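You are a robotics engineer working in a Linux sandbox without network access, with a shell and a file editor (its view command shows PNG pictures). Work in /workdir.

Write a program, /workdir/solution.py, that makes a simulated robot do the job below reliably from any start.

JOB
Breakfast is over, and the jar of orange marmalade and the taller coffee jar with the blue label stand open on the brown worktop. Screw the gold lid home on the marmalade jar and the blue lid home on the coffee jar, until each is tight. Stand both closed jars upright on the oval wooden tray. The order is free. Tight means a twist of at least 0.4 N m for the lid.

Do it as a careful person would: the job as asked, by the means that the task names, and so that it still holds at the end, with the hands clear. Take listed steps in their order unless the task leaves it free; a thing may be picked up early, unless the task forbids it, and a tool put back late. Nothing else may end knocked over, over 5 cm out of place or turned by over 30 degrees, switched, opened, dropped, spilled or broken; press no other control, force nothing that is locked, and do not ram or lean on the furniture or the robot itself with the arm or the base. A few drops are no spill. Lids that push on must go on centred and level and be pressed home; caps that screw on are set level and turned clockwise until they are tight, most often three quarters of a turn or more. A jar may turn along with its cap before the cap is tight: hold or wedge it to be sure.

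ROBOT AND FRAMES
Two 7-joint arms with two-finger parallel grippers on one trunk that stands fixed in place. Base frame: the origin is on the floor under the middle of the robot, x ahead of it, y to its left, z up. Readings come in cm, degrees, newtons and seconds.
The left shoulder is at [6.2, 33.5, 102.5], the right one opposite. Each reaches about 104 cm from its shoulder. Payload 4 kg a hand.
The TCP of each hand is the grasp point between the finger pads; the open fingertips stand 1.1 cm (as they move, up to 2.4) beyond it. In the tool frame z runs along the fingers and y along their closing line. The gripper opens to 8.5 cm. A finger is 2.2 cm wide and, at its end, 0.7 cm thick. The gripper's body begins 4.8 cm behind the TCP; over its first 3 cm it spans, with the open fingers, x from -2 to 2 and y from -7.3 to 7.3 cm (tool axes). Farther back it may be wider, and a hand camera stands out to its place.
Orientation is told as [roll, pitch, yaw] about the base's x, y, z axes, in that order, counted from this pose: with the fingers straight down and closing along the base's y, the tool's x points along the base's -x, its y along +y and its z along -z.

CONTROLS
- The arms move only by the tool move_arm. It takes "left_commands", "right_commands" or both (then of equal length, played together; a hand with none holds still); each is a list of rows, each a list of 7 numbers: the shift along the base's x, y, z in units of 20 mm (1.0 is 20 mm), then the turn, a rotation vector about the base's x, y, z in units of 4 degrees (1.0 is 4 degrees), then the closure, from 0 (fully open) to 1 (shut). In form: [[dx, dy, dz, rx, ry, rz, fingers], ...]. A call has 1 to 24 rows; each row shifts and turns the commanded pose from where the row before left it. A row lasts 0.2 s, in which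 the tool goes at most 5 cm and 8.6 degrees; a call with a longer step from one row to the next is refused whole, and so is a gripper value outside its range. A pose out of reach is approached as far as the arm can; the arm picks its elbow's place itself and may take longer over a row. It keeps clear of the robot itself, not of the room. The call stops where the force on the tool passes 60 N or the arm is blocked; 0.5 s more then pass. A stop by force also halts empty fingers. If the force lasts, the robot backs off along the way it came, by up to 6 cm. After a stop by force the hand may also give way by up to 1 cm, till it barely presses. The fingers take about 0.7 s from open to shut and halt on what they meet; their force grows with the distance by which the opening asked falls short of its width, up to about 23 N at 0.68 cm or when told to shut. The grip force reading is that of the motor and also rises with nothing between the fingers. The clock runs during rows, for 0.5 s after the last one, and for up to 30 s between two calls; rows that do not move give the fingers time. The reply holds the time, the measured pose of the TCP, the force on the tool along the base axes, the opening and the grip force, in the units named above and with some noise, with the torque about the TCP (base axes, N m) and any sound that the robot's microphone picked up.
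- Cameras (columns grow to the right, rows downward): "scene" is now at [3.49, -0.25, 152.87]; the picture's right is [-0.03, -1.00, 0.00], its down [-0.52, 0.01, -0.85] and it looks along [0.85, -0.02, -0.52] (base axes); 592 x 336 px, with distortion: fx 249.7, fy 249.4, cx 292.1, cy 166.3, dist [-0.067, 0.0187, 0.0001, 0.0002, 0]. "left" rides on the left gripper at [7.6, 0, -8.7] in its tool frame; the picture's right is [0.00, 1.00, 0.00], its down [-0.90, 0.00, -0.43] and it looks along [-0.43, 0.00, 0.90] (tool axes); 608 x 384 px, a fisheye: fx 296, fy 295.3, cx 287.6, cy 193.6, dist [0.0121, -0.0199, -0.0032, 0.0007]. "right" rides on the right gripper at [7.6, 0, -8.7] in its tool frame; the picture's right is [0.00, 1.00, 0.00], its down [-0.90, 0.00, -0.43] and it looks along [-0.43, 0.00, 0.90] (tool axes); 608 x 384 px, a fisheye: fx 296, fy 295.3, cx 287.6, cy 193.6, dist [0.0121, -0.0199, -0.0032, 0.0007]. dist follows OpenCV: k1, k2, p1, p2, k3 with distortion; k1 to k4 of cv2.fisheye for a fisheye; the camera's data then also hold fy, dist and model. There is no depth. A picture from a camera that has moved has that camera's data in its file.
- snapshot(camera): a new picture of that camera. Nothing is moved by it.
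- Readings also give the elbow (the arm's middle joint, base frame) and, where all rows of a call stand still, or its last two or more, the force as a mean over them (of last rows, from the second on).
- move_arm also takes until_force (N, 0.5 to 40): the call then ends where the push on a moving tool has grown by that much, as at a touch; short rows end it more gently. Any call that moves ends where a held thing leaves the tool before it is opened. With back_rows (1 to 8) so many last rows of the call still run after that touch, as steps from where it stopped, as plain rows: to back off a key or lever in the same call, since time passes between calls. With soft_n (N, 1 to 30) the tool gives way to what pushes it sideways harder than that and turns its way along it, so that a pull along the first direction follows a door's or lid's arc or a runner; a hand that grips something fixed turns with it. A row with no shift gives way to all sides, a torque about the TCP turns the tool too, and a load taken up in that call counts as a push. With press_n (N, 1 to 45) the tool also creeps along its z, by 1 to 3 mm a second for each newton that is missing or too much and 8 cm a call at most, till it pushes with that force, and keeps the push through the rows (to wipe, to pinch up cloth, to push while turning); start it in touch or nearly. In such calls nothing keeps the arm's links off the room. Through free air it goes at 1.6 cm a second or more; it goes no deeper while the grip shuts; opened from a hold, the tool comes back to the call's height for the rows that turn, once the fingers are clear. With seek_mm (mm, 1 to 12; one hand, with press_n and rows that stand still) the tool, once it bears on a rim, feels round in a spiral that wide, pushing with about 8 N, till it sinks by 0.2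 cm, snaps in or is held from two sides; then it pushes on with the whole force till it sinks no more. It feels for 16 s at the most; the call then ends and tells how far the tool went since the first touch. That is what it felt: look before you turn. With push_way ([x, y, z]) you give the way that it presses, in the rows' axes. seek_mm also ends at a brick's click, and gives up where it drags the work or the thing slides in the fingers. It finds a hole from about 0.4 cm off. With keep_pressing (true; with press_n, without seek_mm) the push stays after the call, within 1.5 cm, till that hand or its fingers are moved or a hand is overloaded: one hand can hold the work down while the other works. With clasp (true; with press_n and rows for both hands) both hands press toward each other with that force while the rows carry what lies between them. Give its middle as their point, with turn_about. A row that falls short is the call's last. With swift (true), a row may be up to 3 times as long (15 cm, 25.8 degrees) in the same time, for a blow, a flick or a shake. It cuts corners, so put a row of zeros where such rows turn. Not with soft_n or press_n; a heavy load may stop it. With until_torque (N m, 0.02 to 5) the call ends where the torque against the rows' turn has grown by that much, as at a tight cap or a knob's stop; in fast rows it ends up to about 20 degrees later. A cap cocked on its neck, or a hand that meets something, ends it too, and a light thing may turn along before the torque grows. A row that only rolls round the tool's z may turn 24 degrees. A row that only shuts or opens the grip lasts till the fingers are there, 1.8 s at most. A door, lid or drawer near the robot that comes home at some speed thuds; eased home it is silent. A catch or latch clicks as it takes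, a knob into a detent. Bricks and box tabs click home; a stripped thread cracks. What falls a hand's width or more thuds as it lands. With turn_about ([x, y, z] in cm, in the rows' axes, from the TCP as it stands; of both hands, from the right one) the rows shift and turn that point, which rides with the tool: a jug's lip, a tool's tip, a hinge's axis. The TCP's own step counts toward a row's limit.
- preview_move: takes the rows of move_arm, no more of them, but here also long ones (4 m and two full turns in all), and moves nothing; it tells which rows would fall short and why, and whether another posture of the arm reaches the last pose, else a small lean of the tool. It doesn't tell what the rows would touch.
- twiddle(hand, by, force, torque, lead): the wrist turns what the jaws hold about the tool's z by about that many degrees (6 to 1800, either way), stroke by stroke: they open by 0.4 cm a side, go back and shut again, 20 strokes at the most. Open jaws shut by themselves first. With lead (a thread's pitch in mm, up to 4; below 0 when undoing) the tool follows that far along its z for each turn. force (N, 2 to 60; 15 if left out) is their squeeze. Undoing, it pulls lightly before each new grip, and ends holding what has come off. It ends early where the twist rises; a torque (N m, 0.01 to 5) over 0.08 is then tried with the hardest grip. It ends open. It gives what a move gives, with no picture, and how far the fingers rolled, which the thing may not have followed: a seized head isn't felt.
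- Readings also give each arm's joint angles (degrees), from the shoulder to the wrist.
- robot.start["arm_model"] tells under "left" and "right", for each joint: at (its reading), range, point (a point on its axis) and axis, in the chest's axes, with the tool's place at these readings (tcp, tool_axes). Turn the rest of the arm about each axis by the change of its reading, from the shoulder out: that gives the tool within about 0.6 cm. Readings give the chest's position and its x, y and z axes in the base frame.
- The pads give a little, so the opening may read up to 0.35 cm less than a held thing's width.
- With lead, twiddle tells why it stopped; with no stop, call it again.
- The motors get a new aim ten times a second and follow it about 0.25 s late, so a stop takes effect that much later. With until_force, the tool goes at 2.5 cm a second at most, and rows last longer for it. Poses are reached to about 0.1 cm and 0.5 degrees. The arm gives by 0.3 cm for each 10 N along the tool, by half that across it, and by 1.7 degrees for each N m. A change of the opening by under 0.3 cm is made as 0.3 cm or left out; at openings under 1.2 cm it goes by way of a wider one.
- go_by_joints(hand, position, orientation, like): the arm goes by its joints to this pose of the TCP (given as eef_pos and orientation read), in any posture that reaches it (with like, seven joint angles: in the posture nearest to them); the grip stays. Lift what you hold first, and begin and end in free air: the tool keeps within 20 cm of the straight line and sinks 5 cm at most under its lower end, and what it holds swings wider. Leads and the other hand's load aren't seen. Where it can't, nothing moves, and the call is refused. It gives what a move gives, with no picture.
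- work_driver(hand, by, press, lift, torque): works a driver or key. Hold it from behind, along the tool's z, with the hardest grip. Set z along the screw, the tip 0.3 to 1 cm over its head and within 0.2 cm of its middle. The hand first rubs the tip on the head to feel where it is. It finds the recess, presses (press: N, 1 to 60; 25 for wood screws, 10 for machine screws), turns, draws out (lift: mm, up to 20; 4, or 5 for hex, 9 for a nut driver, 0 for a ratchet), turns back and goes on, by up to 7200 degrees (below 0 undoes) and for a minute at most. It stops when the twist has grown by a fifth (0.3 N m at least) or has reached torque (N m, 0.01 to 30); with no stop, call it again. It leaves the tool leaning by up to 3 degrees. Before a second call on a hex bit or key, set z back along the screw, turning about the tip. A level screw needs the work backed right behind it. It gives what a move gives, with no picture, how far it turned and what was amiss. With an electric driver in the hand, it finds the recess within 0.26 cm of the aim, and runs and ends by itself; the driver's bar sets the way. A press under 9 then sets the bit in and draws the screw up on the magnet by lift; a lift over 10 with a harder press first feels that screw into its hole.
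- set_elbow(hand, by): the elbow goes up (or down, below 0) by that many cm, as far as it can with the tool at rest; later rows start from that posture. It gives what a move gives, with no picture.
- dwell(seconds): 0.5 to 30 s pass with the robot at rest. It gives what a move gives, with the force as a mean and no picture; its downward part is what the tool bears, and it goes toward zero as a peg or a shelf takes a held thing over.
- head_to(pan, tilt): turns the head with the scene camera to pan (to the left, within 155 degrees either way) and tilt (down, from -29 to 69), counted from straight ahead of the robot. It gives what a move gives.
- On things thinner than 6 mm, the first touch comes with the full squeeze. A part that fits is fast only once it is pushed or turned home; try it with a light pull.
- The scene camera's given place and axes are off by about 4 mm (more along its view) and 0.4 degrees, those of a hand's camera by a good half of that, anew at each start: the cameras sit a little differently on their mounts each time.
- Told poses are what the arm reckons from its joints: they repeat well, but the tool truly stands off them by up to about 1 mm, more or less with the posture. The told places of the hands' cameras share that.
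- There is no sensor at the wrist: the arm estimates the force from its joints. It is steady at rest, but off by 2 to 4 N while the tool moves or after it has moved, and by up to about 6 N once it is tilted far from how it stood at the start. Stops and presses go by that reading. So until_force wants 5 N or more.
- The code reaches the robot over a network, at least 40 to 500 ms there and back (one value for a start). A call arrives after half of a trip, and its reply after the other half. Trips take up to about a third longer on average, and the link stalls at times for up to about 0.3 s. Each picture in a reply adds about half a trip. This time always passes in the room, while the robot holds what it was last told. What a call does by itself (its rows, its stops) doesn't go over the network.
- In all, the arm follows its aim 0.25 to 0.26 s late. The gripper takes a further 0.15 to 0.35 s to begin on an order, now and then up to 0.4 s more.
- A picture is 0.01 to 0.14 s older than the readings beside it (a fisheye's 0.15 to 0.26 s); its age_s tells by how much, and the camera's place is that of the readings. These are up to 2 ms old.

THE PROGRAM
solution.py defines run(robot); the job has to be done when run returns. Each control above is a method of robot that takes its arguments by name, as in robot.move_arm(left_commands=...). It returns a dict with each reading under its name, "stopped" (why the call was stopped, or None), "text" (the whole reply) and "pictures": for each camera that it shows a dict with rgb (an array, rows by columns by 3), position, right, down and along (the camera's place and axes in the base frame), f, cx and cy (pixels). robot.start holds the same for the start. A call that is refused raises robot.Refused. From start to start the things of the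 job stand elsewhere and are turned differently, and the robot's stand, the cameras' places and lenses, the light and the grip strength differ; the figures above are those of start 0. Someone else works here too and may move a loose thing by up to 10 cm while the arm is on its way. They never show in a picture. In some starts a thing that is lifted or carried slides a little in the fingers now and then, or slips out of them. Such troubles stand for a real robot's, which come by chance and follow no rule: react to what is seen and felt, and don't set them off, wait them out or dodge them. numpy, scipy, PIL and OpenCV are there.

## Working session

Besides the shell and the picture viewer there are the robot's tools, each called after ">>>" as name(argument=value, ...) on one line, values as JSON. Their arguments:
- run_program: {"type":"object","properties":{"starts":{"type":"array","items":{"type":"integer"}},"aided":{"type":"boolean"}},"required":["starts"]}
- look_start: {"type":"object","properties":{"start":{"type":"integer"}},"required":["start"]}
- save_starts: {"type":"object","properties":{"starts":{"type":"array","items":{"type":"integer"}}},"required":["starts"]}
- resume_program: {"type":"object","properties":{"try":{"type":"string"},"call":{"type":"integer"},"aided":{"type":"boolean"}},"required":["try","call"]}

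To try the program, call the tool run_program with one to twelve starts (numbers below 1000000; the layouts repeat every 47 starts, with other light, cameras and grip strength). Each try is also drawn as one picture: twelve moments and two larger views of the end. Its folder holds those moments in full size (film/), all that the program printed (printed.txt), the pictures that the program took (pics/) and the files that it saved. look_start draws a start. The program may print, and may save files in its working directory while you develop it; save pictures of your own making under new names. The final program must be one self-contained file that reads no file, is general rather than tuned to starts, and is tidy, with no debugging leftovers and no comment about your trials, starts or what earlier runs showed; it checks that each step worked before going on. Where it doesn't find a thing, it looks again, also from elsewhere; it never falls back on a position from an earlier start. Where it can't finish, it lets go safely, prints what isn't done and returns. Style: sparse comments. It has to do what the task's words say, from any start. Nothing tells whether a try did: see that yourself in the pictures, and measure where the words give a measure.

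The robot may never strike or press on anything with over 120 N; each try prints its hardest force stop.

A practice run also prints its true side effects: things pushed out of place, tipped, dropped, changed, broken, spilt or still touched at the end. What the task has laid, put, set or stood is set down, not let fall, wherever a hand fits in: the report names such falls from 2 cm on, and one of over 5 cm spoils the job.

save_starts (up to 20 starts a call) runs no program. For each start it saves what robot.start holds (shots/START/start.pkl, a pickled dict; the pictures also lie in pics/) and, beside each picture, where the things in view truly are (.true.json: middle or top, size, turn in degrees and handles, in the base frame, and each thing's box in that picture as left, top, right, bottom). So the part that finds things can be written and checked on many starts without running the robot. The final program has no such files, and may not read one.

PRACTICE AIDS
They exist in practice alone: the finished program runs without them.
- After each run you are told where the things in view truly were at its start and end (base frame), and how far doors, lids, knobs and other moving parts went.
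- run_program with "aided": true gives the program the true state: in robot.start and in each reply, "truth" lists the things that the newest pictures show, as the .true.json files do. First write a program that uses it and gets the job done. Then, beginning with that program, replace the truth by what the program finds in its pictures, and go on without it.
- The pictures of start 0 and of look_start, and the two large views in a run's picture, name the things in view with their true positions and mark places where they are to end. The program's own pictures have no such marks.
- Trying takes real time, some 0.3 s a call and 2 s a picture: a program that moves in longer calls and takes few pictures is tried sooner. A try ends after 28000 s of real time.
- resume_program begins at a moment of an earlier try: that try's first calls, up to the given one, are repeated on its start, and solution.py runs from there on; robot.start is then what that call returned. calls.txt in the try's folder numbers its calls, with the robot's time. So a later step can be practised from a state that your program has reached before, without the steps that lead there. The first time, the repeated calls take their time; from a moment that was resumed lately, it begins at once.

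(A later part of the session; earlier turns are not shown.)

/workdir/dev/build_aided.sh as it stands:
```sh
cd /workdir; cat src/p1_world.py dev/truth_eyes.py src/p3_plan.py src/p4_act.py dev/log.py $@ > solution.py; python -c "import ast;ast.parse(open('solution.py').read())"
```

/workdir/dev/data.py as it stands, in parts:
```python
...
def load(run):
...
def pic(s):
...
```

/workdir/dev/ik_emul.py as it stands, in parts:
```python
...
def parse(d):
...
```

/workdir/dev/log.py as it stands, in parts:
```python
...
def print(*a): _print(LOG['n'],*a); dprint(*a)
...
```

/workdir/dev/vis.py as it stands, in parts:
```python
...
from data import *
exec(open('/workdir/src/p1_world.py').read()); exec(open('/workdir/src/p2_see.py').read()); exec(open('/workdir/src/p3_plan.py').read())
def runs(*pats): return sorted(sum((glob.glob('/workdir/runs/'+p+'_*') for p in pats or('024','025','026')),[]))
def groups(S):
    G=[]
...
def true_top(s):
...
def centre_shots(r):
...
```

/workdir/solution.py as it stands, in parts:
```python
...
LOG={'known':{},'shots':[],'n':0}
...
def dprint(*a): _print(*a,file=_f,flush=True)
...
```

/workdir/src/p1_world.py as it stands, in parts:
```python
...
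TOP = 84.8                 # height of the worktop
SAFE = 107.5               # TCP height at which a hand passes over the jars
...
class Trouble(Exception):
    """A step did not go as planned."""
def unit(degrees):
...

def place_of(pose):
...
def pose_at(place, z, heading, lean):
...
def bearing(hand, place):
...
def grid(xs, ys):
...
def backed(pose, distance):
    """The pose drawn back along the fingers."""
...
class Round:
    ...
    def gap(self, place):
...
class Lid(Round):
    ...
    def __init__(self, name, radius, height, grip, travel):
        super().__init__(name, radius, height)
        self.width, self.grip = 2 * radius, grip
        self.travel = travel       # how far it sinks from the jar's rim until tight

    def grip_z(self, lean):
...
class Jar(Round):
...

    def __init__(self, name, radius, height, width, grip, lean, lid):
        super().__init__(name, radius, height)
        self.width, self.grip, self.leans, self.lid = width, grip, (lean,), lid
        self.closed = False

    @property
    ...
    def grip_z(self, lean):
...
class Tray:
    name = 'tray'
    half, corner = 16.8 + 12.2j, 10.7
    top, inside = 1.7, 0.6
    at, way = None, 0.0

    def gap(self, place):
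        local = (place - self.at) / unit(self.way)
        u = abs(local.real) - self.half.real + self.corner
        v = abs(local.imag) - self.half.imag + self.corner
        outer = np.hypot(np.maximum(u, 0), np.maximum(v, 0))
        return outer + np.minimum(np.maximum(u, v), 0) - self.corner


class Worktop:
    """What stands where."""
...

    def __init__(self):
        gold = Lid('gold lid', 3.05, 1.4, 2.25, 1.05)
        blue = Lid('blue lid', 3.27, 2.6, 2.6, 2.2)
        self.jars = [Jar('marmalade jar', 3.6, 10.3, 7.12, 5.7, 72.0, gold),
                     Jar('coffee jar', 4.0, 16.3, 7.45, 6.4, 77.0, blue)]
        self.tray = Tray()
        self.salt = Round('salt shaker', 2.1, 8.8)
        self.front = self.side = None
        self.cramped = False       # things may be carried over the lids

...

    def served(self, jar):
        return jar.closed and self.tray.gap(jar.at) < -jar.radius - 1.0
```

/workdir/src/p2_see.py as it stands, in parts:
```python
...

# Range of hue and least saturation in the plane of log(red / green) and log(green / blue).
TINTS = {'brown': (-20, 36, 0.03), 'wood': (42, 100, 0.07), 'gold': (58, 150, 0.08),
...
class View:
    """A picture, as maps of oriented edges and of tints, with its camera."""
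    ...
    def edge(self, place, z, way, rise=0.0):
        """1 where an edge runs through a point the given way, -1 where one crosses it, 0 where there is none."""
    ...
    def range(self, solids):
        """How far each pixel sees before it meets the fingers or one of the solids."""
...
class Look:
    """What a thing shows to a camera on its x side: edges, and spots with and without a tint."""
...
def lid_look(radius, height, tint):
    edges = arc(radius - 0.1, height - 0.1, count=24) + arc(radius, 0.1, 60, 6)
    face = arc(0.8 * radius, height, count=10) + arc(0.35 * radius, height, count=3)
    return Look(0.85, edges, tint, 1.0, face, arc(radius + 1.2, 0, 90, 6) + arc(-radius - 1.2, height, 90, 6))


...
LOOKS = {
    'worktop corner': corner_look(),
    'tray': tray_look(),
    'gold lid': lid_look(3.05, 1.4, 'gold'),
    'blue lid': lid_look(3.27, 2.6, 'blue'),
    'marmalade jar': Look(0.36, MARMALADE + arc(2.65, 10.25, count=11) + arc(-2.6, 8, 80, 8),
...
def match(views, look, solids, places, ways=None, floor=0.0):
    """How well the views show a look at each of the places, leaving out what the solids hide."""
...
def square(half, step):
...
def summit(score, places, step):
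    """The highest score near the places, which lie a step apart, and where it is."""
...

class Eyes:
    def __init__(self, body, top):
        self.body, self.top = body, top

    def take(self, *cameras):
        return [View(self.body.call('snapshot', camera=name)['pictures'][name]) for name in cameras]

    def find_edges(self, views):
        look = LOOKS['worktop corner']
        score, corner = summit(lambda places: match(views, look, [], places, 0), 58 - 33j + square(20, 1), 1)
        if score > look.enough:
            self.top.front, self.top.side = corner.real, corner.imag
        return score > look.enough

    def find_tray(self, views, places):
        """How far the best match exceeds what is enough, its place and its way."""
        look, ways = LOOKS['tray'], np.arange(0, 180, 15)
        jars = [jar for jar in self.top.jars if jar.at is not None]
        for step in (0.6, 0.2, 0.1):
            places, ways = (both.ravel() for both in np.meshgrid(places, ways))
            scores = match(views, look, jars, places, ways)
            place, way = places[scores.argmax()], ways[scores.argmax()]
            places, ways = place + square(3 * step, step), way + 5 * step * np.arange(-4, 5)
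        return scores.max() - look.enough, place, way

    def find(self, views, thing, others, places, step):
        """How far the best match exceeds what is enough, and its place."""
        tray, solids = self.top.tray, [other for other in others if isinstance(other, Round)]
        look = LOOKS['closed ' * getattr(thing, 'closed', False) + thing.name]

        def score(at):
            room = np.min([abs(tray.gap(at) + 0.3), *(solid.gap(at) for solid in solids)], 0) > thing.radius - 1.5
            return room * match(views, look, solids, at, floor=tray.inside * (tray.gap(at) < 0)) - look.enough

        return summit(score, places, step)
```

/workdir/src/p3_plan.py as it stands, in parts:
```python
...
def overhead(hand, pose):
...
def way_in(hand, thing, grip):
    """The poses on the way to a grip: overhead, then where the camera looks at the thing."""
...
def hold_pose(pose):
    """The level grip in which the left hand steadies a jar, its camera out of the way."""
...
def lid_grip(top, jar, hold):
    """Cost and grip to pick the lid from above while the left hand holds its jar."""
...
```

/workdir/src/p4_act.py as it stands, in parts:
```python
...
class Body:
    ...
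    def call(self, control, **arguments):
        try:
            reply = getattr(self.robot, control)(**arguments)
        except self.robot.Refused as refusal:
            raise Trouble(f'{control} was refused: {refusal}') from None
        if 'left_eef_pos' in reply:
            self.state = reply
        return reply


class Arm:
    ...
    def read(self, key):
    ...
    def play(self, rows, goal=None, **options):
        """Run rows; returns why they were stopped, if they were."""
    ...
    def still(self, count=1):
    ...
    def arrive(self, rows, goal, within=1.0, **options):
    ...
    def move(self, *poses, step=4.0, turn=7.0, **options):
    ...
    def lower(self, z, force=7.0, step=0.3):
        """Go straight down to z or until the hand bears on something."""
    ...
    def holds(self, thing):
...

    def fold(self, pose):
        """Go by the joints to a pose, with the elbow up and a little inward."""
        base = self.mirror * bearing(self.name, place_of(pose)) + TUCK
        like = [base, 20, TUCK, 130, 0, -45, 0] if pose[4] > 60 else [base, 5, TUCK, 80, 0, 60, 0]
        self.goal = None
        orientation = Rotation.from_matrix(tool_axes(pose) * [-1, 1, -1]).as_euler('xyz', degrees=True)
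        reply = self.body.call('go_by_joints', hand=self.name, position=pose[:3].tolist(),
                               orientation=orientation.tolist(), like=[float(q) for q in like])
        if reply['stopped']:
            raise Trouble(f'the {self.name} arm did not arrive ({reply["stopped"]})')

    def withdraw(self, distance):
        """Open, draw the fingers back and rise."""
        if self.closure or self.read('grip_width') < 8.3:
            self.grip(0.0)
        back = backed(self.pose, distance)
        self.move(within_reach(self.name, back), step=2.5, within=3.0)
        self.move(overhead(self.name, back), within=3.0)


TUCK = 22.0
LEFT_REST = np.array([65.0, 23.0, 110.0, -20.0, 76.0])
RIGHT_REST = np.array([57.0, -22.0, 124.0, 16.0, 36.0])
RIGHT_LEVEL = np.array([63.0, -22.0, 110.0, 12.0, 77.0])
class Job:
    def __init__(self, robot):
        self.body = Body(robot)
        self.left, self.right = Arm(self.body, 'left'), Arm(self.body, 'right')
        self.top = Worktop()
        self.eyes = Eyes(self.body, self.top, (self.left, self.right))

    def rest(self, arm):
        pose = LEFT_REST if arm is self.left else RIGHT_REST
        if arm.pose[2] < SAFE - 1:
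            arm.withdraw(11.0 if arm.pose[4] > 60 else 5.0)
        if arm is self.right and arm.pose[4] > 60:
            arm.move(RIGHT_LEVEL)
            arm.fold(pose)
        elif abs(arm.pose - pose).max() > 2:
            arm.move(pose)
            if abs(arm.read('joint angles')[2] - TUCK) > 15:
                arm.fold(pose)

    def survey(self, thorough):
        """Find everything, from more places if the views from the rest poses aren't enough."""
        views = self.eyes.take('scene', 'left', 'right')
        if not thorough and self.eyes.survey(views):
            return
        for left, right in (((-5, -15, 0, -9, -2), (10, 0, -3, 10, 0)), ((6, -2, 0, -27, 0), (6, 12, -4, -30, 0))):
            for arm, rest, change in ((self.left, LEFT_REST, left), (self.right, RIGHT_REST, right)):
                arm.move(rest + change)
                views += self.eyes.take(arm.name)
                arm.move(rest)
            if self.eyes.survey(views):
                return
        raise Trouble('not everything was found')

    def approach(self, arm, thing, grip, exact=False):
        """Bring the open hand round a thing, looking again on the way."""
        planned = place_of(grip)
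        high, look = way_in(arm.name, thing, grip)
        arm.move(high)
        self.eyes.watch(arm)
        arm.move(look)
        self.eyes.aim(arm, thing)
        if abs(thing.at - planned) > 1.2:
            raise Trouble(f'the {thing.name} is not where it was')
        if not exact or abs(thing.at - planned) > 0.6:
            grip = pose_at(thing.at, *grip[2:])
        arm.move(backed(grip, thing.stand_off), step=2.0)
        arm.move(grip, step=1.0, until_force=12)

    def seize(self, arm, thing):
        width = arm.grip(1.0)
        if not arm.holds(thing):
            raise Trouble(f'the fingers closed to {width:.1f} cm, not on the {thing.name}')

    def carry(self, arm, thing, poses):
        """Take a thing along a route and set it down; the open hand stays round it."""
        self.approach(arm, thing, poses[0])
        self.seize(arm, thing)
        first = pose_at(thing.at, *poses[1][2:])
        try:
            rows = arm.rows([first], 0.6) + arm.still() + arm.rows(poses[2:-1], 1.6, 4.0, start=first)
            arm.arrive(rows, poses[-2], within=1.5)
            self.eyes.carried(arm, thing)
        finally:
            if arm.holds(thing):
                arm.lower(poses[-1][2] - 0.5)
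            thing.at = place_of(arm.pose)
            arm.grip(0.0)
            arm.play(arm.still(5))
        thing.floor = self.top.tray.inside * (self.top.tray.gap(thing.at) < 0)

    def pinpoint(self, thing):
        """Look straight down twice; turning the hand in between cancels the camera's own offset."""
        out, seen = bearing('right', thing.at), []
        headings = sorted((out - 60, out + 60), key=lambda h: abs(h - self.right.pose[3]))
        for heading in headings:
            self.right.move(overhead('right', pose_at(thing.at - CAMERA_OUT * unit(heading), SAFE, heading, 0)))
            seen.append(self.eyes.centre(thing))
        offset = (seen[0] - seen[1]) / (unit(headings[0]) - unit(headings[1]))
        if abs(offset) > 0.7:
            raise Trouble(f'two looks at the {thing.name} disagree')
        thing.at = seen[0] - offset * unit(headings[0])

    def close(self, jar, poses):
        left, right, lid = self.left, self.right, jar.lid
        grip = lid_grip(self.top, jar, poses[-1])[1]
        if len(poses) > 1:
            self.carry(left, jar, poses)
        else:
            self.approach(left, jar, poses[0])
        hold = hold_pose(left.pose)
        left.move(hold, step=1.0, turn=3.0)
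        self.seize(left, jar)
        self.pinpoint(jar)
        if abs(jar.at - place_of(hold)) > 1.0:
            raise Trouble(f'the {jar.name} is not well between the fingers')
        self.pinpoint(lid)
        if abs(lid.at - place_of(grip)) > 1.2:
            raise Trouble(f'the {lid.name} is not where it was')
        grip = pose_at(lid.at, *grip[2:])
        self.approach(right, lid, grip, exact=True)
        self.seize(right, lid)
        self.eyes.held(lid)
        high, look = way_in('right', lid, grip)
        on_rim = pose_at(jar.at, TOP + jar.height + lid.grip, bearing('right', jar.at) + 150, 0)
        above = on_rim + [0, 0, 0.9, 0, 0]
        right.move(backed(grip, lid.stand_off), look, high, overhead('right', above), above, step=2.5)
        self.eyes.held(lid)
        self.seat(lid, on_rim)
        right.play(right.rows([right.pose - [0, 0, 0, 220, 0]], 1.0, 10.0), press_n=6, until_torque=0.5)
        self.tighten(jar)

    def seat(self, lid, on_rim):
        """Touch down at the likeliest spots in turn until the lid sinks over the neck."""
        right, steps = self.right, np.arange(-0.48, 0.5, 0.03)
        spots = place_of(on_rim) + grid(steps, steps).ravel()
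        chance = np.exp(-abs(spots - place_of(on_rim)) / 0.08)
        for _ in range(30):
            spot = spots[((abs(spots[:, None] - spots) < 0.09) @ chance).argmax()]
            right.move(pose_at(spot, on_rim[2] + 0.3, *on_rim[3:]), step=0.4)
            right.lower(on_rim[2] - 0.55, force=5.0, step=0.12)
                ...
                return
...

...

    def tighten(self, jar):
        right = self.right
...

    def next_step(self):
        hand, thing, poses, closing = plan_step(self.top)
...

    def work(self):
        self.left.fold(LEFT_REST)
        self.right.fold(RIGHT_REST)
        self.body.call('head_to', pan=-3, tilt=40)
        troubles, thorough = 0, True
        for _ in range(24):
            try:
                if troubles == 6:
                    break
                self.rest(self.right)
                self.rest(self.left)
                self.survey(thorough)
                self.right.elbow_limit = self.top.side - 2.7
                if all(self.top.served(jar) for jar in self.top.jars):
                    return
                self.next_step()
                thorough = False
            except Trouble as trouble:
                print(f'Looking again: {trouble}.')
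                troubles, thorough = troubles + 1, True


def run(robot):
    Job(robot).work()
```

```bash
cd /workdir; grep -h -B1 -A0 "R twiddle" runs/026*/log.txt | head -0; python - <<'E'
import glob,re
for r in sorted(glob.glob('runs/02[456]_*')):
    L=[l for l in open(r+'/log.txt') if not l.strip().startswith('*')]; out=[]
    for i,l in enumerate(L):
        if re.search(r'R move_ar close \|',l) and 'seat' in L[i-1]:
            f=lambda l:l.split('|')[1].split(); j=i
            while re.search(r'R move_ar close \|',L[j+1]): j+=1
            a,b=f(L[i-1]),f(L[j]); z0=84.8+(10.3+2.25 if float(a[2])<100 else 16.3+2.6); c=f(L[j+1])
            out.append(f"{'g' if z0<100 else 'b'} {float(a[2])-z0:.2f} {float(b[2])-z0:.2f} {float(a[3])-float(b[3]):.0f} tw {float(b[3])-float(c[3]):.0f} {float(c[2])-z0:.2f}")
    print(r[5:],' | '.join(out))
E
grep -A22 "seat<close" runs/026_start31/log.txt | grep -v seat | cut -c1-260 | head -24
```

```text
        * gold lid [64.3, -11.8, 95.8] -> [64.3, -11.9, 96.2] tilt 1 yaw 26.0
        * gold lid [64.3, -12.0, 96.1] -> [64.3, -12.0, 95.6] tilt 5 yaw 26.0
        * gold lid [64.3, -12.0, 95.6] -> [64.2, -12.0, 96.2] tilt 5 yaw 26.0
        * gold lid [64.1, -12.0, 96.1] -> [64.1, -11.9, 95.3] tilt 6 yaw 26.0
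        * gold lid [64.1, -11.9, 95.3] -> [64.1, -11.9, 95.1] tilt 3 yaw 25.0
        * gold lid [64.1, -11.9, 95.1] -> [64.0, -11.9, 94.8] tilt 0 yaw 165.0
 97  176.3 R move_ar close | 63.99 -12.04 96.29 -49.6 0.3 F 0.0 -1.6 7.9 Tz 0.25 -0.21 w 6.11 20.6 q 31 48 27 52 -20 84 -59 E 33 -18 131
        * gold lid [64.0, -11.9, 94.8] -> [64.0, -11.9, 94.8] tilt 0 yaw 115.0
 98  202.0 R twiddle tighten<close | 63.97 -11.92 95.88 7.1 0.0 F -0.1 -1.6 0.1 Tz 0.02 -0.07 w 7.6 0.2 q 24 46 10 52 -8 82 -8 E 34 -21 131 fingers rolled: 122.0 strokes: 4 stopped: the twist at the wrist rose to the torque asked for
 99  203.4 R move_ar grip<tighten<close | 63.97 -11.92 95.88 7.1 0.0 F 0.1 -1.6 0.3 Tz 0.0 -0.09 w 8.48 0.1 q 24 46 10 52 -8 82 -8 E 34 -21 131
100  205.5 R move_ar grip<tighten<close | 63.96 -11.91 95.90 7.2 0.1 F 0.3 -0.7 0.1 Tz 0.01 -0.12 w 6.09 20.2 q 24 46 10 52 -8 82 -8 E 34 -21 131
        * marmalade jar [64.0, -11.9, 90.0] -> [64.0, -11.9, 90.0] tilt 0 yaw 111.0
        * gold lid [64.0, -11.9, 94.8] -> [64.0, -11.9, 94.8] tilt 0 yaw 114.0
101  206.8 R move_ar tighten<close | 63.98 -11.93 95.89 6.0 0.1 F -0.6 -1.8 0.4 Tz 0.56 -0.7 w 6.09 20.8 q 24 46 11 52 -8 82 -10 E 34 -21 131
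102  208.2 R move_ar tighten<close | 64.02 -11.93 95.90 3.3 0.2 F 1.2 -1.2 -0.4 Tz 0.71 -0.82 w 6.09 21.1 q 24 46 11 52 -8 82 -12 E 34 -21 131
103  209.6 R move_ar tighten<close | 63.94 -11.94 95.89 0.9 0.0 F -1.7 -1.4 0.3 Tz 0.58 -0.69 w 6.11 21.3 q 24 46 12 52 -9 82 -14 E 34 -21 131
        * marmalade jar [64.0, -11.9, 90.0] -> [64.0, -11.9, 90.0] tilt 0 yaw 112.0
104  210.9 R move_ar tighten<close | 64.01 -11.95 95.89 -1.8 0.0 F 0.6 -0.6 0.0 Tz 0.37 -0.39 w 6.11 20.5 q 25 47 12 52 -9 82 -17 E 34 -21 131
105  212.3 R move_ar tighten<close | 64.00 -11.94 95.89 -4.2 0.1 F -0.1 -1.0 -0.2 Tz 0.26 -0.43 w 6.11 20.8 q 25 47 13 52 -10 82 -19 E 34 -21 131
106  213.7 R move_ar tighten<close | 64.00 -11.94 95.89 -6.8 0.1 F -0.9 -0.6 0.8 Tz 0.13 -0.41 w 6.09 20.7 q 25 47 13 52 -10 82 -21 E 34 -20 131
107  215.0 R move_ar tighten<close | 63.95 -11.93 95.90 -8.7 0.1 F -1.1 -0.7 0.0 Tz 0.52 -0.73 w 6.09 21.0 q 25 46 14 52 -10 82 -23 E 34 -20 131
        * marmalade jar [64.0, -11.9, 90.0] -> [64.0, -11.9, 90.0] tilt 0 yaw 111.0
108  216.4 R move_ar tighten<close | 63.98 -11.94 95.90 -11.3 0.1 F 0.5 -1.0 0.3 Tz 0.43 -0.77 w 6.05 20.5 q 26 47 14 52 -10 82 -26 E 34 -20 131
109  217.8 R move_ar tighten<close | 63.98 -11.93 95.90 -13.4 0.1 F 0.3 -1.9 0.6 Tz 0.42 -0.78 w 6.05 19.8 q 26 47 15 52 -11 82 -28 E 34 -20 131Traceback (most recent call last):
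  File "<stdin>", line 3, in <module>
FileNotFoundError: [Errno 2] No such file or directory: 'runs/024_start10/log.txt'
```

```bash
cd /workdir; python - <<'E'
import glob,re
for r in sorted(glob.glob('runs/02[56]_*/log.txt')):
    L=[l for l in open(r) if not l.strip().startswith('*')]; out=[]
    for i,l in enumerate(L):
        if re.search(r'R move_ar close \|',l) and 'seat' in L[i-1]:
            f=lambda l:l.split('|')[1].split(); j=i
            while re.search(r'R move_ar close \|',L[j+1]): j+=1
            a,b=f(L[i-1]),f(L[j]); z0=84.8+(10.3+2.25 if float(a[2])<99.5 else 16.3+2.6); c=f(L[j+1])
            out.append(f"{'g' if z0<100 else 'b'} {float(a[2])-z0:.2f} {float(b[2])-z0:.2f} {float(a[3])-float(b[3]):.0f} tw {float(c[2])-z0:.2f} "+re.search(r'rolled: (\S+)',L[j+1])[1])
    print(r[5:-8],' | '.join(out))
E
```

```text
025_start0 g -0.75 -0.97 220 tw -0.86 59.0 | b -1.90 -2.17 220 tw -2.17 41.0
025_start11 g -0.75 -0.98 220 tw -0.98 40.0 | b -1.94 -2.20 220 tw -2.21 40.0
025_start12 b -1.97 -2.20 220 tw -2.20 41.0 | g -0.60 -0.85 220 tw -0.89 41.0
025_start15 g -0.61 -0.86 220 tw -0.85 41.0 | b -1.92 -2.19 220 tw -2.24 40.0
025_start16 g -0.77 -1.02 220 tw -1.01 41.0 | b -1.97 -2.21 220 tw -2.26 41.0
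025_start17 g -0.76 -1.02 220 tw -1.10 47.0 | b -2.01 -2.25 220 tw -2.24 40.0
025_start18 
025_start19 g -0.81 -1.04 220 tw -1.02 41.0 | b -1.92 -2.14 220 tw -2.15 40.0
025_start20 g -0.74 -0.98 220 tw -0.98 40.0 | b -1.86 -2.11 220 tw -2.00 40.0
025_start4 b -1.87 -2.11 220 tw -2.15 41.0 | g -0.72 -0.96 220 tw -1.04 41.0
025_start7 g -0.63 -0.89 220 tw -0.95 41.0 | b -1.84 -2.08 220 tw -2.14 40.0
025_start9 g -0.76 -1.00 220 tw -1.02 31.0 | b -1.93 -2.18 220 tw -2.19 40.0
026_start18 b -1.92 -2.13 220 tw -2.13 41.0 | g -0.65 -0.91 220 tw -0.90 51.0
026_start21 g -0.67 -0.92 220 tw -0.89 41.0 | b -1.98 -2.22 220 tw -2.26 41.0
026_start22 g -0.69 -0.91 220 tw -0.97 41.0 | b -1.90 -2.16 220 tw -2.14 40.0
026_start23 g -0.71 -0.98 220 tw -1.01 41.0 | b -1.90 -2.17 220 tw -2.24 40.0
026_start24 g -0.65 -0.91 220 tw -0.95 31.0 | b -2.17 -3.11 220 tw -3.16 67.0
026_start25 g -1.09 -1.33 220 tw -1.35 40.0 | b -1.93 -2.19 220 tw -2.21 41.0
026_start26 b -1.89 -2.17 220 tw -2.09 41.0 | g -0.71 -0.93 220 tw -0.97 40.0
026_start27 g -0.40 -1.32 220 tw -1.38 87.0 | b -2.18 -2.58 220 tw -2.59 40.0
026_start29 g -0.75 -0.98 220 tw -1.01 47.0 | b -1.93 -2.18 220 tw -2.17 40.0
026_start31 g -0.72 -1.06 220 tw -1.47 122.0 | b -1.81 -2.14 220 tw -1.81 101.0
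026_start33 b -1.88 -2.10 220 tw -2.13 40.0 | g -0.69 -0.96 220 tw -0.96 40.0
026_start34 b -1.96 -2.22 220 tw -2.20 40.0 | g -0.78 -1.03 220 tw -1.03 41.0
```

```bash
cd /workdir; cp src/p4_act.py dev/p4_aided.py; python - <<'E'
s=open('src/p2_see.py').read()
s=s[:s.index('class Eyes:')]+'''class Eyes:
    def __init__(self, body, top):
        self.body, self.top = body, top
        self.alarms = []

    def take(self, *cameras):
        return [View(self.body.call('snapshot', camera=name)['pictures'][name]) for name in cameras]

    def find_edges(self, views):
        look = LOOKS['worktop corner']
        score, corner = summit(lambda places: match(views, look, [], places, 0), 58 - 33j + square(20, 1), 1)
        if score > look.enough:
            self.top.front, self.top.side = corner.real, corner.imag
        return score > look.enough

    def find_tray(self, views, places, slack):
        tray, look, ways = self.top.tray, LOOKS['tray'], np.arange(0, 180, 15)
        jars = [jar for jar in self.top.jars if jar.at is not None]
        for step in (0.6, 0.2, 0.1):
            places, ways = (both.ravel() for both in np.meshgrid(places, ways))
            scores = match(views, look, jars, places, ways)
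            place, way = places[scores.argmax()], ways[scores.argmax()]
            places, ways = place + square(3 * step, step), way + 5 * step * np.arange(-4, 5)
        found = scores.max() > look.enough
        if found and (tray.at is None or abs(place - tray.at) + 10 * abs(unit(way - tray.way).imag) > slack):
            tray.at, tray.way = place, way
        return found

    def evidence(self, views, thing, others, places):
        """Positive at the places where the views show the thing well enough and it has room to stand."""
        tray, solids = self.top.tray, [other for other in others if isinstance(other, Round)]
        look = LOOKS[f'closed {thing.name}' if isinstance(thing, Jar) and thing.closed else thing.name]
        room = np.min([abs(tray.gap(places) + 0.3), *(solid.gap(places) for solid in solids)], 0)
        score = match(views, look, solids, places, floor=tray.floor_at(places))
        return score * (room > thing.radius - 1.5) - look.enough

    def find(self, views, thing, others, places, slack):
        """Look for a thing at the places; its known place gives way only to one more than slack off."""
        def score(at):
            familiar = thing.at is not None and abs(at - thing.at) < 1.5
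            return self.evidence(views, thing, others, at) + 0.07 * familiar

        best, place = summit(score, places, 0.7)
        if best > 0 and (thing.at is None or abs(place - thing.at) > slack):
            thing.at, thing.floor = place, self.top.tray.floor_at(place)
        return best > 0

    def survey(self, views):
        """Find everything on the worktop; tells whether that worked."""
        top = self.top
        if top.front is None and not self.find_edges(views):
            return False
        corner = top.front + 1j * top.side
        if not self.find_tray(views, corner + grid(np.arange(8, 36, 2), np.arange(10, 76, 2)).ravel(), 1.5):
            return False
        places = corner + grid(np.arange(1, top.depth, 0.7), np.arange(1, 72, 0.7)).ravel()
        lids, found = [jar.lid for jar in top.open_jars], []
        for thing in 2 * (lids + top.jars):
            found = [other for other in found if other is not thing]
            if self.find(views, thing, found, places, 1.3):
                found.append(thing)
        beyond = places + 25j
        self.find(views, top.salt, found, beyond[top.tray.gap(beyond) > 2], 1.3)
        return len(found) == len(lids + top.jars)

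    def watch(self, held=None):
        """Look through all cameras for a thing that has left its place; returns the views by camera."""
        views = self.take(*CAMERAS)
        for thing in self.top.things:
            was = dict(vars(thing))
            if thing is self.top.tray:
                self.find_tray(views, thing.at + square(12, 2), 2.5)
            elif thing is not held:
                self.find(views, thing, self.top.others(thing), thing.at + square(11.2, 0.7), 2.5)
            if vars(thing) != was and all(abs(thing.at - place) > 2 for place in self.alarms):
                self.alarms.append(thing.at)
                raise Trouble(f'the {thing.name} has moved')
            vars(thing).update(was)
        return dict(zip(CAMERAS, views))

    def aim(self, views, thing):
        """A thing's place from a hand's views on the way to it; the last one must show it by itself."""
        others = self.top.others(thing)
        best, place = summit(lambda at: self.evidence(views, thing, others, at), thing.at + square(2.4, 0.4), 0.4)
        if min(best, self.evidence(views[-1:], thing, others, place + square(0.4, 0.1)).max()) < 0:
            raise Trouble(f'the {thing.name} is not to be seen where it was')
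        return place

    def centre(self, thing):
        """The middle of the circles that a lid or a jar's neck shows to the right camera above it."""
        view, = self.take('right')
        radii, way = np.meshgrid(np.arange(2.1, 3.4, 0.05), unit(np.arange(0, 360, 5)), indexing='ij')

        def score(places):
            edges = view.edge(places[:, None] + (radii * way).ravel(), TOP + thing.floor + thing.ring, 1j * way.ravel())
            return (np.maximum(edges.reshape(-1, *way.shape).mean(2), 0) ** 4).sum(1)

        best, place = summit(score, thing.at + square(1.8, 0.15), 0.15)
        if best < 0.5:
            raise Trouble(f'the {thing.name} is not to be seen from above')
        return place
'''
s=s.replace("return Look(0.85, edges","return Look(0.72, edges")
s=s.replace("# Range of hue","CAMERAS = ('scene', 'left', 'right')\n# Range of hue")
open('src/p2_see.py','w').write(s)

s=open('src/p1_world.py').read()
s=s.replace("""        self.width, self.grip = 2 * radius, grip
""","""        self.width, self.grip, self.ring = 2 * radius, grip, height
""")
s=s.replace("""    def __init__(self, name, radius, height, width, grip, lean, lid):
        super().__init__(name, radius, height)
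        self.width, self.grip, self.leans, self.lid = width, grip, (lean,), lid
        self.closed = False
""","""    def __init__(self, name, radius, height, ring, width, grip, lean, lid):
        super().__init__(name, radius, height)
        self.ring = ring           # height of the circle that shows best from above
        self.width, self.grip, self.leans, self.lid = width, grip, (lean,), lid
        self.closed = self.tight = False
""").replace("3.6, 10.3, 7.12","3.6, 10.3, 9.0, 7.12").replace("4.0, 16.3, 7.45","4.0, 16.3, 13.5, 7.45")
s=s.replace("""    at, way = None, 0.0
""","""
    def __init__(self):
        self.at, self.way = None, 0.0

    def floor_at(self, place):
        return self.inside * (self.gap(place) < 0)
""")
s=s.replace("""    def served(self, jar):""","""    def free(self, thing, place):
        \"\"\"Whether the thing could stand there, on the worktop or on the tray.\"\"\"
        gaps = [other.gap(place) for other in self.others(thing)]
        return min(max(gaps[0], -gaps[0] - 2), *gaps[1:]) > thing.radius + 0.2

    def served(self, jar):""")
open('src/p1_world.py','w').write(s)

s=open('src/p4_act.py').read()
s=s.replace("""        if 'left_eef_pos' in reply:
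            self.state = reply
        return reply
""","""        if 'left_eef_pos' in reply:
            self.state = reply
        return reply
""")
s=s.replace("""    def fold(self, pose):""","""    def turn(self, by, **options):
        return self.play(self.rows([self.pose + [0, 0, 0, by, 0]], 1.0, 10.0), **options)

    def fold(self, pose):""")
s=s.replace('''        """Open, draw the fingers back and rise."""
        if self.closure or self.read('grip_width') < 8.3:
            self.grip(0.0)
''','''        """Draw the fingers back and rise."""
''')
s=s.replace("Eyes(self.body, self.top, (self.left, self.right))","Eyes(self.body, self.top)")
a=s.index("    def rest(self, arm):"); b=s.index("        if arm.pose[2] < SAFE - 1:")
s=s[:a]+'''    def rest(self, arm):
        """Let go safely and take the arm out of the way."""
        pose = LEFT_REST if arm is self.left else RIGHT_REST
        if arm.closure and arm.read('grip_width') > 2 and arm.pose[2] > TOP + 7.5:
            arm.lower(TOP + 2)
        if arm.closure or arm.read('grip_width') < 8.3:
            arm.grip(0.0)
'''+s[b:]
s=s.replace("views = self.eyes.take('scene', 'left', 'right')","views = self.eyes.take(*CAMERAS)").replace("(10, 0, -3, 10, 0)","(10, 2, -9, -4, 6)")
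a=s.index("    def approach("); b=s.index("    def seize(")
s=s[:a]+'''    def approach(self, arm, thing, grip, exact=False):
        """Bring the open hand round a thing, looking again on the way."""
        views = []
        for pose in way_in(arm.name, thing, grip):
            arm.move(pose)
            views.append(self.eyes.watch()[arm.name])
        seen = self.eyes.aim(views, thing)
        if abs(seen - place_of(grip)) > 1.3:
            thing.at = seen
            raise Trouble(f'the {thing.name} is not where it was')
        if not exact:
            thing.at, grip = seen, pose_at(seen, *grip[2:])
        arm.move(backed(grip, thing.stand_off), step=2.0)
        arm.move(grip, step=1.0, until_force=12)

'''+s[b:]
a=s.index("        first = pose_at(thing.at"); b=s.index("    def pinpoint(")
s=s[:a]+'''        way = [pose_at(thing.at, *poses[1][2:]), *poses[2:-1]]
        try:
            rows = arm.rows(way[:1], 0.6) + arm.still() + arm.rows(way[1:], 1.6, 4.0, start=way[0])
            arm.arrive(rows, way[-1], within=1.5)
            thing.at = place_of(arm.pose)
            self.eyes.watch(held=thing)
        finally:
            self.set_down(arm, thing, way)
        if not arm.closure or thing.at is None:
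            pass

    def set_down(self, arm, thing, way):
        """Stand a thing on the last free spot of the way that it has come."""
        if arm.holds(thing):
            here = np.argmin([abs(place_of(pose - arm.pose)) for pose in way])
            free = max(i for i in range(here + 1) if not i or self.top.free(thing, place_of(way[i])))
            if free < here:
                arm.move(*(pose_at(place_of(p), max(p[2], arm.pose[2]), *p[3:]) for p in way[free:here][::-1]), step=1.6)
            arm.lower(TOP + self.top.tray.floor_at(place_of(arm.pose)) + thing.grip_z(way[0][4]) - 0.5)
        thing.at = place_of(arm.pose)
        thing.floor = self.top.tray.floor_at(thing.at)
        arm.grip(0.0)
        arm.play(arm.still(5))

'''.replace("        if not arm.closure or thing.at is None:\n            pass\n","")+s[b:]
a=s.index("    def close(self"); b=s.index("    def seat(")
s=s[:a]+'''    def hold(self, jar, poses):
        """Bring a jar to the spot where it is closed, and steady it there with the left hand."""
        if len(poses) > 1:
            self.carry(self.left, jar, poses)
        else:
            self.approach(self.left, jar, poses[0])
        level = hold_pose(self.left.pose)
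        self.left.move(level, step=1.0, turn=3.0)
        self.seize(self.left, jar)
        self.pinpoint(jar)
        if abs(jar.at - place_of(level)) > 1.0:
            raise Trouble(f'the {jar.name} is not well between the fingers')

    def close(self, jar, poses):
        right, lid = self.right, jar.lid
        grip = lid_grip(self.top, jar, poses[-1])[1]
        self.hold(jar, poses)
        self.pinpoint(lid)
        if abs(lid.at - place_of(grip)) > 1.3:
            raise Trouble(f'the {lid.name} is not where it was')
        grip = pose_at(lid.at, *grip[2:])
        self.approach(right, lid, grip, exact=True)
        self.seize(right, lid)
        high, look = way_in('right', lid, grip)
        on_rim = pose_at(jar.at, TOP + jar.height + lid.grip, bearing('right', jar.at) + 150, 0)
        above = on_rim + [0, 0, 0.9, 0, 0]
        try:
            right.move(backed(grip, lid.stand_off), look, high, overhead('right', above), above, step=2.5)
            self.screw_on(lid, on_rim)
        except Trouble:
            if right.holds(lid):
                right.move(overhead('right', right.pose), high, look, backed(grip, lid.stand_off), step=2.5)
                right.lower(grip[2] - 0.5)
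            raise
        jar.closed = True
        jar.tight = any(self.tighten() for _ in range(3))

    def screw_on(self, lid, on_rim):
        """Seat the lid and turn it in; where the thread doesn't draw it down, undo it and begin again."""
        right = self.right
        for _ in range(2):
            self.seat(lid, on_rim)
            right.turn(-220, press_n=6, until_torque=0.5)
            if not right.holds(lid) or right.pose[2] < on_rim[2] - lid.travel + 0.35:
                return
            right.turn(on_rim[3] + 15 - right.pose[3])
            right.move(pose_at(place_of(right.pose), on_rim[2] + 0.9, *on_rim[3:]), step=0.4, until_force=12)
        raise Trouble(f'the thread did not take the {lid.name}')

'''+s[b:]
a=s.index("    def tighten("); b=s.index("    def next_step(")
s=s[:a]+'''    def tighten(self):
        """Turn the lid to its stop, then on in small steps; tells whether the twist showed it tight."""
        right = self.right
        self.body.call('twiddle', hand='right', by=540, force=20, torque=0.7, lead=3)
        right.goal = None
        right.grip(0.0)
        if right.read('joint angles')[6] < -100:
            right.turn(80)
        right.grip(1.0)
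        slack, twist = self.twist(), 0.0
        for _ in range(10):
            right.play([[0, 0, 0, 0, 0, -0.6, 1]] + right.still(2))
            twist = max(twist, self.twist() - slack)
            if twist > 0.7:
                break
        right.grip(0.0)
        return twist > 0.55

'''+s[b:]
a=s.index("    def work(self):")
s=s[:a]+'''    def work(self):
        troubles, thorough = 0, True
        for _ in range(30):
            try:
                if self.top.front is None:
                    self.left.fold(LEFT_REST)
                    self.right.fold(RIGHT_REST)
                    self.body.call('head_to', pan=-3, tilt=40)
                self.rest(self.right)
                self.rest(self.left)
                if troubles >= MOST_TROUBLES:
                    return
                self.survey(thorough)
                self.right.elbow_limit = self.top.side - 2.7
                if all(self.top.served(jar) for jar in self.top.jars):
                    return
                self.next_step()
                thorough = False
            except Trouble as trouble:
                print(f'Setback: {trouble}.')
                troubles, thorough = troubles + 1, True

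    def report(self):
        for jar in self.top.jars:
            lid = 'is tight' if jar.tight else 'is NOT tight' if jar.closed else 'is NOT on'
            place = 'stands on the tray' if self.top.served(jar) else 'is NOT on the tray'
            print(f'The {jar.lid.name} {lid}; the {jar.name} {place}.')


def run(robot):
    job = Job(robot)
    job.work()
    job.report()
'''
s=s.replace("TUCK = 22.0\n","TUCK = 22.0\nMOST_TROUBLES = 10\n")
open('src/p4_act.py','w').write(s)
E
cat > dev/build.sh <<'E'
cd /workdir; cat src/p1_world.py src/p2_see.py src/p3_plan.py src/p4_act.py $@ > solution.py; python -c "import ast;ast.parse(open('solution.py').read())"
E
cat > dev/log2.py <<'E'

# ---- dev logging of the eyes
def _err(t,p):
    k=LOG['known'].get('salt' if t.name.startswith('salt') else t.name)
    return f'{p:.2f}'+(f' err {p-complex(*k["centre"][:2]):.2f}' if k else '')
_sv,_aim,_cen,_pin,_ps=Eyes.survey,Eyes.aim,Eyes.centre,Job.pinpoint,plan_step
def _ev(s,views,t):
    return s.evidence(views,t,s.top.others(t),t.at+square(.8,.2)).max() if t is not s.top.tray else t.way
def _sv2(s,views):
    r=_sv(s,views); dprint('  SURVEY',r,len(views),s.top.front,s.top.side)
    for t in (*s.top.things,s.top.salt):
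        if t.at is not None: dprint('    SEEN',t.name,_err(t,t.at),f'ev {_ev(s,views,t):.2f}')
    return r
def _aim2(s,views,t):
    dprint('    AIMEV',t.name,f'{_ev(s,views,t):.2f} {_ev(s,views[-1:],t):.2f}'); p=_aim(s,views,t); dprint('    AIM',t.name,_err(t,p),f'shift {abs(p-t.at):.2f}'); return p
def _pin2(s,t):
    was=t.at; _pin(s,t); dprint('    PIN',t.name,_err(t,t.at),f'shift {abs(was-t.at):.2f}')
def plan_step(top):
    r=_ps(top); dprint('  PLAN',r[0],r[1].name,np.round(r[2][0],1),np.round(r[2][-1],1),r[3]); return r
Eyes.survey,Eyes.aim,Job.pinpoint=_sv2,_aim2,_pin2
E
cd dev; cat > v8.py <<'E'
from vis import *
from multiprocessing import Pool
def one(r):
    out=[]; top=Worktop(); E=Eyes(None,top); S=load(r); corner=None
    for g in groups(S):
        tt=true_top(g[-1]); key=(r[14:],g[0]['n'])
        if not g[0]['tag'].startswith('survey'): continue
        if corner is None: corner=tt.jars[1].lid.at-8.2-13.2j
        for j,k in zip(top.jars,tt.jars): j.closed=k.closed; j.at=j.lid.at=None
        t0=time.time(); ok=E.survey([View(pic(s)) for s in g]); t0=time.time()-t0
        e={a.name:round(abs(a.at-b.at),1) if a.at is not None and b.at is not None else None for a,b in zip([*top.things,top.salt],[*tt.things,tt.salt])}
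        if not ok or any(x is None or x>1.3 for x in e.values()): print(key,len(g),ok,e,round(t0,1),flush=True)
    for tt,t,a,b in centre_shots(r):
        res=[]; truth=t.at
        for s in (a,b):
            E.take=lambda c:[View(pic(s))]; q=[]
            globals()['summit']=lambda *x:(q.append(_summit(*x)),q[-1])[1]
            t.at=truth+.5-.4j; res.append((E.centre(t),np.exp(1j*np.angle(-place_of(s['pic']['along']))),q[-1][0]))
            t.at=truth+5; 
            try: E.centre(t)
            except Trouble: pass
            res[-1]+=(q[-1][0],)
        off=(res[0][0]-res[1][0])/(res[0][1]-res[1][1]); out.append((t.name,res[0][0]-off*res[0][1]-truth,min(res[0][2],res[1][2]),max(res[0][3],res[1][3]),abs(off)))
    return out
_summit=summit
if __name__=='__main__':
    O=sum(Pool(2).map(one,runs()),[])
    for n in sorted({o[0] for o in O}):
        A=np.array([o[1:] for o in O if o[0]==n]); print(n,A[:,0].mean().round(3),A[:,0].std().round(3),'q',np.percentile(A[:,1].real,[0,5,50]).round(2),'false',A[:,2].real.max().round(2),'off',A[:,3].real.max().round(2))
    d=np.array([a[1]-b[1] for a,b in zip(O[::2],O[1::2])]); print(d.mean().round(3),np.percentile(abs(d),[50,75,90,100]).round(3))
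E
time python v8.py
```

```text
('025_start19', 4) 5 True {'tray': np.float64(0.3), 'marmalade jar': np.float64(0.3), 'coffee jar': np.float64(0.1), 'gold lid': np.float64(0.2), 'blue lid': np.float64(0.2), 'salt shaker': None} 3.2
('025_start19', 29) 3 True {'tray': np.float64(0.3), 'marmalade jar': np.float64(0.5), 'coffee jar': np.float64(0.1), 'gold lid': np.float64(0.4), 'blue lid': np.float64(0.1), 'salt shaker': None} 2.0
('025_start19', 88) 3 True {'tray': np.float64(0.3), 'marmalade jar': np.float64(0.2), 'coffee jar': np.float64(0.5), 'blue lid': np.float64(0.1), 'salt shaker': None} 1.5
('026_start33', 4) 5 True {'tray': np.float64(0.8), 'marmalade jar': np.float64(0.8), 'coffee jar': np.float64(0.4), 'gold lid': np.float64(0.4), 'blue lid': np.float64(0.5), 'salt shaker': None} 3.3
('026_start33', 30) 3 True {'tray': np.float64(0.8), 'marmalade jar': np.float64(1.0), 'coffee jar': np.float64(0.3), 'gold lid': np.float64(0.3), 'blue lid': np.float64(0.7), 'salt shaker': None} 1.9
('026_start33', 51) 3 True {'tray': np.float64(0.8), 'marmalade jar': np.float64(0.5), 'coffee jar': np.float64(0.5), 'gold lid': np.float64(0.4), 'blue lid': np.float64(0.6), 'salt shaker': None} 2.1
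('026_start33', 72) 3 True {'tray': np.float64(0.8), 'marmalade jar': np.float64(0.7), 'coffee jar': np.float64(0.5), 'gold lid': np.float64(0.4), 'blue lid': np.float64(0.6), 'salt shaker': None} 2.1
('026_start33', 127) 3 True {'tray': np.float64(0.8), 'marmalade jar': np.float64(0.8), 'coffee jar': np.float64(0.5), 'gold lid': np.float64(0.4), 'salt shaker': None} 2.0multiprocessing.pool.RemoteTraceback: 
"""
Traceback (most recent call last):
  File "/workdir/dev/v8.py", line 18, in one
    t.at=truth+.5-.4j; res.append((E.centre(t),np.exp(1j*np.angle(-place_of(s['pic']['along']))),q[-1][0]))
                                                                                                 ~^^^^
IndexError: list index out of range
"""

The above exception was the direct cause of the following exception:

Traceback (most recent call last):
  File "/workdir/dev/v8.py", line 27, in <module>
    O=sum(Pool(2).map(one,runs()),[])
          ~~~~~~~~~~~^^^^^^^^^^^^
IndexError: list index out of range

real	1m1.829s
user	1m47.141s
sys	0m10.567s
```

```bash
cd /workdir/dev; sed -i "s/globals()\['summit'\]=/sys.modules['vis'].summit=/; s/for g in groups(S):/for g in groups(S)*int(sys.argv[1]):/" v8.py; time python v8.py 0
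```

```text
blue lid (-0.021-0.013j) 0.118 q [ 9.07  9.13 12.36] false 1.2 off 0.61
coffee jar (0.009+0.021j) 0.099 q [2.45 3.37 5.76] false 0.14 off 0.58
gold lid (0.001-0.001j) 0.108 q [ 6.21  8.45 10.06] false 0.21 off 0.63
marmalade jar (0.002-0.001j) 0.109 q [ 6.58  7.5  11.29] false 1.21 off 0.57
(0.016+0.017j) [0.07  0.106 0.148 0.217]
real	1m27.514s
user	2m22.465s
sys	0m19.312s
```

```bash
cd /workdir; sed -i 's/if best < 0.5:/if best < 1.5:/' src/p2_see.py; sed -i 's/if abs(offset) > 0.7:/if abs(offset) > 1.1:/' src/p4_act.py; bash dev/build.sh dev/log.py dev/log2.py; wc -l solution.py
```

```text
1167 solution.py
```

>>> run_program(starts=[48,50,55,75], aided=true)

```text
start 48: the program ran to its end; ended at 465 s after 203 calls; force stops 0; side effects: none; picture: runs/027_start48/film.png
truly, at the start (base frame, cm): orange marmalade jar middle [91.9, -9.0, 89.9], turned -147.0 degrees; oval wooden tray middle [79.0, 13.0, 85.6], turned -90.0 degrees; coffee jar middle [85.6, -26.1, 92.9], turned 21.0 degrees; lid middle [68.0, -6.0, 85.5], turned -90.0 degrees
truly, at the end (base frame, cm): orange marmalade jar middle [85.3, 13.4, 90.5], turned -148.0 degrees; oval wooden tray middle [79.0, 13.0, 85.6], turned -90.0 degrees; coffee jar middle [72.3, 13.3, 93.5], turned 28.0 degrees; lid middle [72.3, 13.3, 100.7], turned -148.0 degrees; lid middle [85.3, 13.4, 95.4], turned -60.0 degrees; salt shaker middle [79.0, 32.6, 89.2], turned -90.0 degrees; sliding worktop middle [79.7, -1.0, 83.7], slid to 0.0 (shut 0.0, open 30.5)
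truly, parts that move: sliding worktop slides from 0 (shut) to 305 (open) mm: 0 at the start, 0 to 0.1 on the way, 0 at the end; narrow seat headrest slides from 0 (shut) to 60 (open) mm: -0 at the start, -0 to -0 on the way, -0 at the end; passenger headrest slides from 0 (shut) to 60 (open) mm: -0 at the start, -0 to -0 on the way, -0 at the end; plate drawer slides from 0 (shut) to 300 (open) mm: 0 at the start, 0 to 0 on the way, 0 at the end
203 The gold lid is tight; the marmalade jar stands on the tray.
203 The blue lid is tight; the coffee jar stands on the tray.

start 50: the program ran to its end; ended at 381 s after 238 calls; force stops 0; side effects: none; picture: runs/027_start50/film.png
truly, at the start (base frame, cm): orange marmalade jar middle [82.3, -9.1, 89.9], turned -28.0 degrees; oval wooden tray middle [73.8, 13.1, 85.6], turned -90.0 degrees; coffee jar middle [67.6, -9.9, 92.9], turned -114.0 degrees; lid middle [57.0, -19.0, 86.1], turned -90.0 degrees; lid middle [58.0, -6.0, 85.5], turned -90.0 degrees; sliding worktop middle [69.7, -1.1, 83.7], slid to 0.0 (shut 0.0, open 30.5); salt shaker middle [69.0, 41.1, 89.2], turned -90.0 degrees
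truly, at the end (base frame, cm): orange marmalade jar middle [79.6, 13.2, 90.5], turned 49.0 degrees; oval wooden tray middle [73.8, 13.1, 85.6], turned -90.0 degrees; coffee jar middle [66.7, 13.4, 93.5], turned -111.0 degrees; lid middle [66.7, 13.4, 100.7], turned -110.0 degrees; lid middle [79.6, 13.2, 95.3], turned 71.0 degrees; salt shaker middle [69.0, 41.1, 89.2], turned -90.0 degrees; narrow seat headrest middle [99.8, 28.3, 109.1], slid to -0.0 (shut 0.0, open 6.0); sliding worktop middle [69.7, -1.1, 83.7], slid to 0.0 (shut 0.0, open 30.5); rosette sticker middle [93.9, -9.4, 112.0], turned -90.0 degrees
truly, parts that move: sliding worktop slides from 0 (shut) to 305 (open) mm: 0 at the start, 0 to 0 on the way, 0 at the end; narrow seat headrest slides from 0 (shut) to 60 (open) mm: -0 at the start, -0 to -0 on the way, -0 at the end; passenger headrest slides from 0 (shut) to 60 (open) mm: -0 at the start, -0 to -0 on the way, -0 at the end; plate drawer slides from 0 (shut) to 300 (open) mm: 0 at the start, 0 to 0 on the way, 0 at the end
148 Setback: the tray has moved.
238 The gold lid is tight; the marmalade jar stands on the tray.
238 The blue lid is tight; the coffee jar stands on the tray.

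start 55: the program ran to its end; ended at 393 s after 216 calls; force stops 0; side effects: none; picture: runs/027_start55/film.png
truly, at the start (base frame, cm): orange marmalade jar middle [79.0, -11.5, 89.9], turned 93.0 degrees; oval wooden tray middle [79.9, 15.7, 85.6], turned 76.0 degrees; coffee jar middle [94.9, -24.5, 92.9], turned -29.0 degrees; lid middle [67.0, -19.0, 86.1], turned -90.0 degrees; lid middle [68.0, -6.0, 85.5], turned -90.0 degrees
truly, at the end (base frame, cm): orange marmalade jar middle [83.4, 13.8, 90.5], turned 121.0 degrees; oval wooden tray middle [79.9, 15.7, 85.6], turned 76.0 degrees; coffee jar middle [70.9, 13.9, 93.5], turned -5.0 degrees; lid middle [70.9, 13.9, 100.7], turned -134.0 degrees; lid middle [83.4, 13.8, 95.3], turned 172.0 degrees; sliding worktop middle [79.7, -1.0, 83.7], slid to 0.0 (shut 0.0, open 30.5); salt shaker middle [95.9, 46.0, 89.2], turned -90.0 degrees
truly, parts that move: sliding worktop slides from 0 (shut) to 305 (open) mm: 0 at the start, 0 to 0.1 on the way, 0 at the end; passenger headrest slides from 0 (shut) to 60 (open) mm: -0 at the start, -0 to -0 on the way, -0 at the end; plate drawer slides from 0 (shut) to 300 (open) mm: 0 at the start, 0 to 0 on the way, 0 at the end; narrow seat headrest slides from 0 (shut) to 60 (open) mm: -0 at the start, -0 to -0 on the way, -0 at the end
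216 The gold lid is tight; the marmalade jar stands on the tray.
216 The blue lid is tight; the coffee jar stands on the tray.

start 75: the program ran to its end; ended at 471 s after 265 calls; force stops 0; side effects: none; picture: runs/027_start75/film.png
truly, at the start (base frame, cm): orange marmalade jar middle [86.2, -7.4, 89.9], turned 131.0 degrees; oval wooden tray middle [80.9, 18.0, 85.6], turned 81.0 degrees; coffee jar middle [81.0, -22.6, 92.9], turned -151.0 degrees; lid middle [67.0, -19.0, 86.1], turned -90.0 degrees; lid middle [68.0, -6.0, 85.5], turned -90.0 degrees
truly, at the end (base frame, cm): orange marmalade jar middle [87.0, 16.4, 90.5], turned 154.0 degrees; oval wooden tray middle [80.9, 17.9, 85.6], turned 81.0 degrees; coffee jar middle [75.1, 18.3, 93.5], turned -129.0 degrees; lid middle [75.1, 18.3, 100.7], turned 177.0 degrees; lid middle [87.0, 16.4, 95.3], turned -106.0 degrees; salt shaker middle [85.0, 46.0, 89.2], turned -90.0 degrees; sliding worktop middle [79.7, -1.1, 83.7], slid to 0.01 (shut 0.0, open 30.5)
truly, parts that move: sliding worktop slides from 0 (shut) to 305 (open) mm: 0 at the start, 0 to 0.1 on the way, 0.1 at the end; narrow seat headrest slides from 0 (shut) to 60 (open) mm: -0 at the start, -0 to -0 on the way, -0 at the end; passenger headrest slides from 0 (shut) to 60 (open) mm: -0 at the start, -0 to -0 on the way, -0 at the end; plate drawer slides from 0 (shut) to 300 (open) mm: 0 at the start, 0 to 0 on the way, 0 at the end
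44 Setback: the tray has moved.
144 Setback: there is no room to go on.
265 The gold lid is tight; the marmalade jar stands on the tray.
265 The blue lid is tight; the coffee jar stands on the tray.
```

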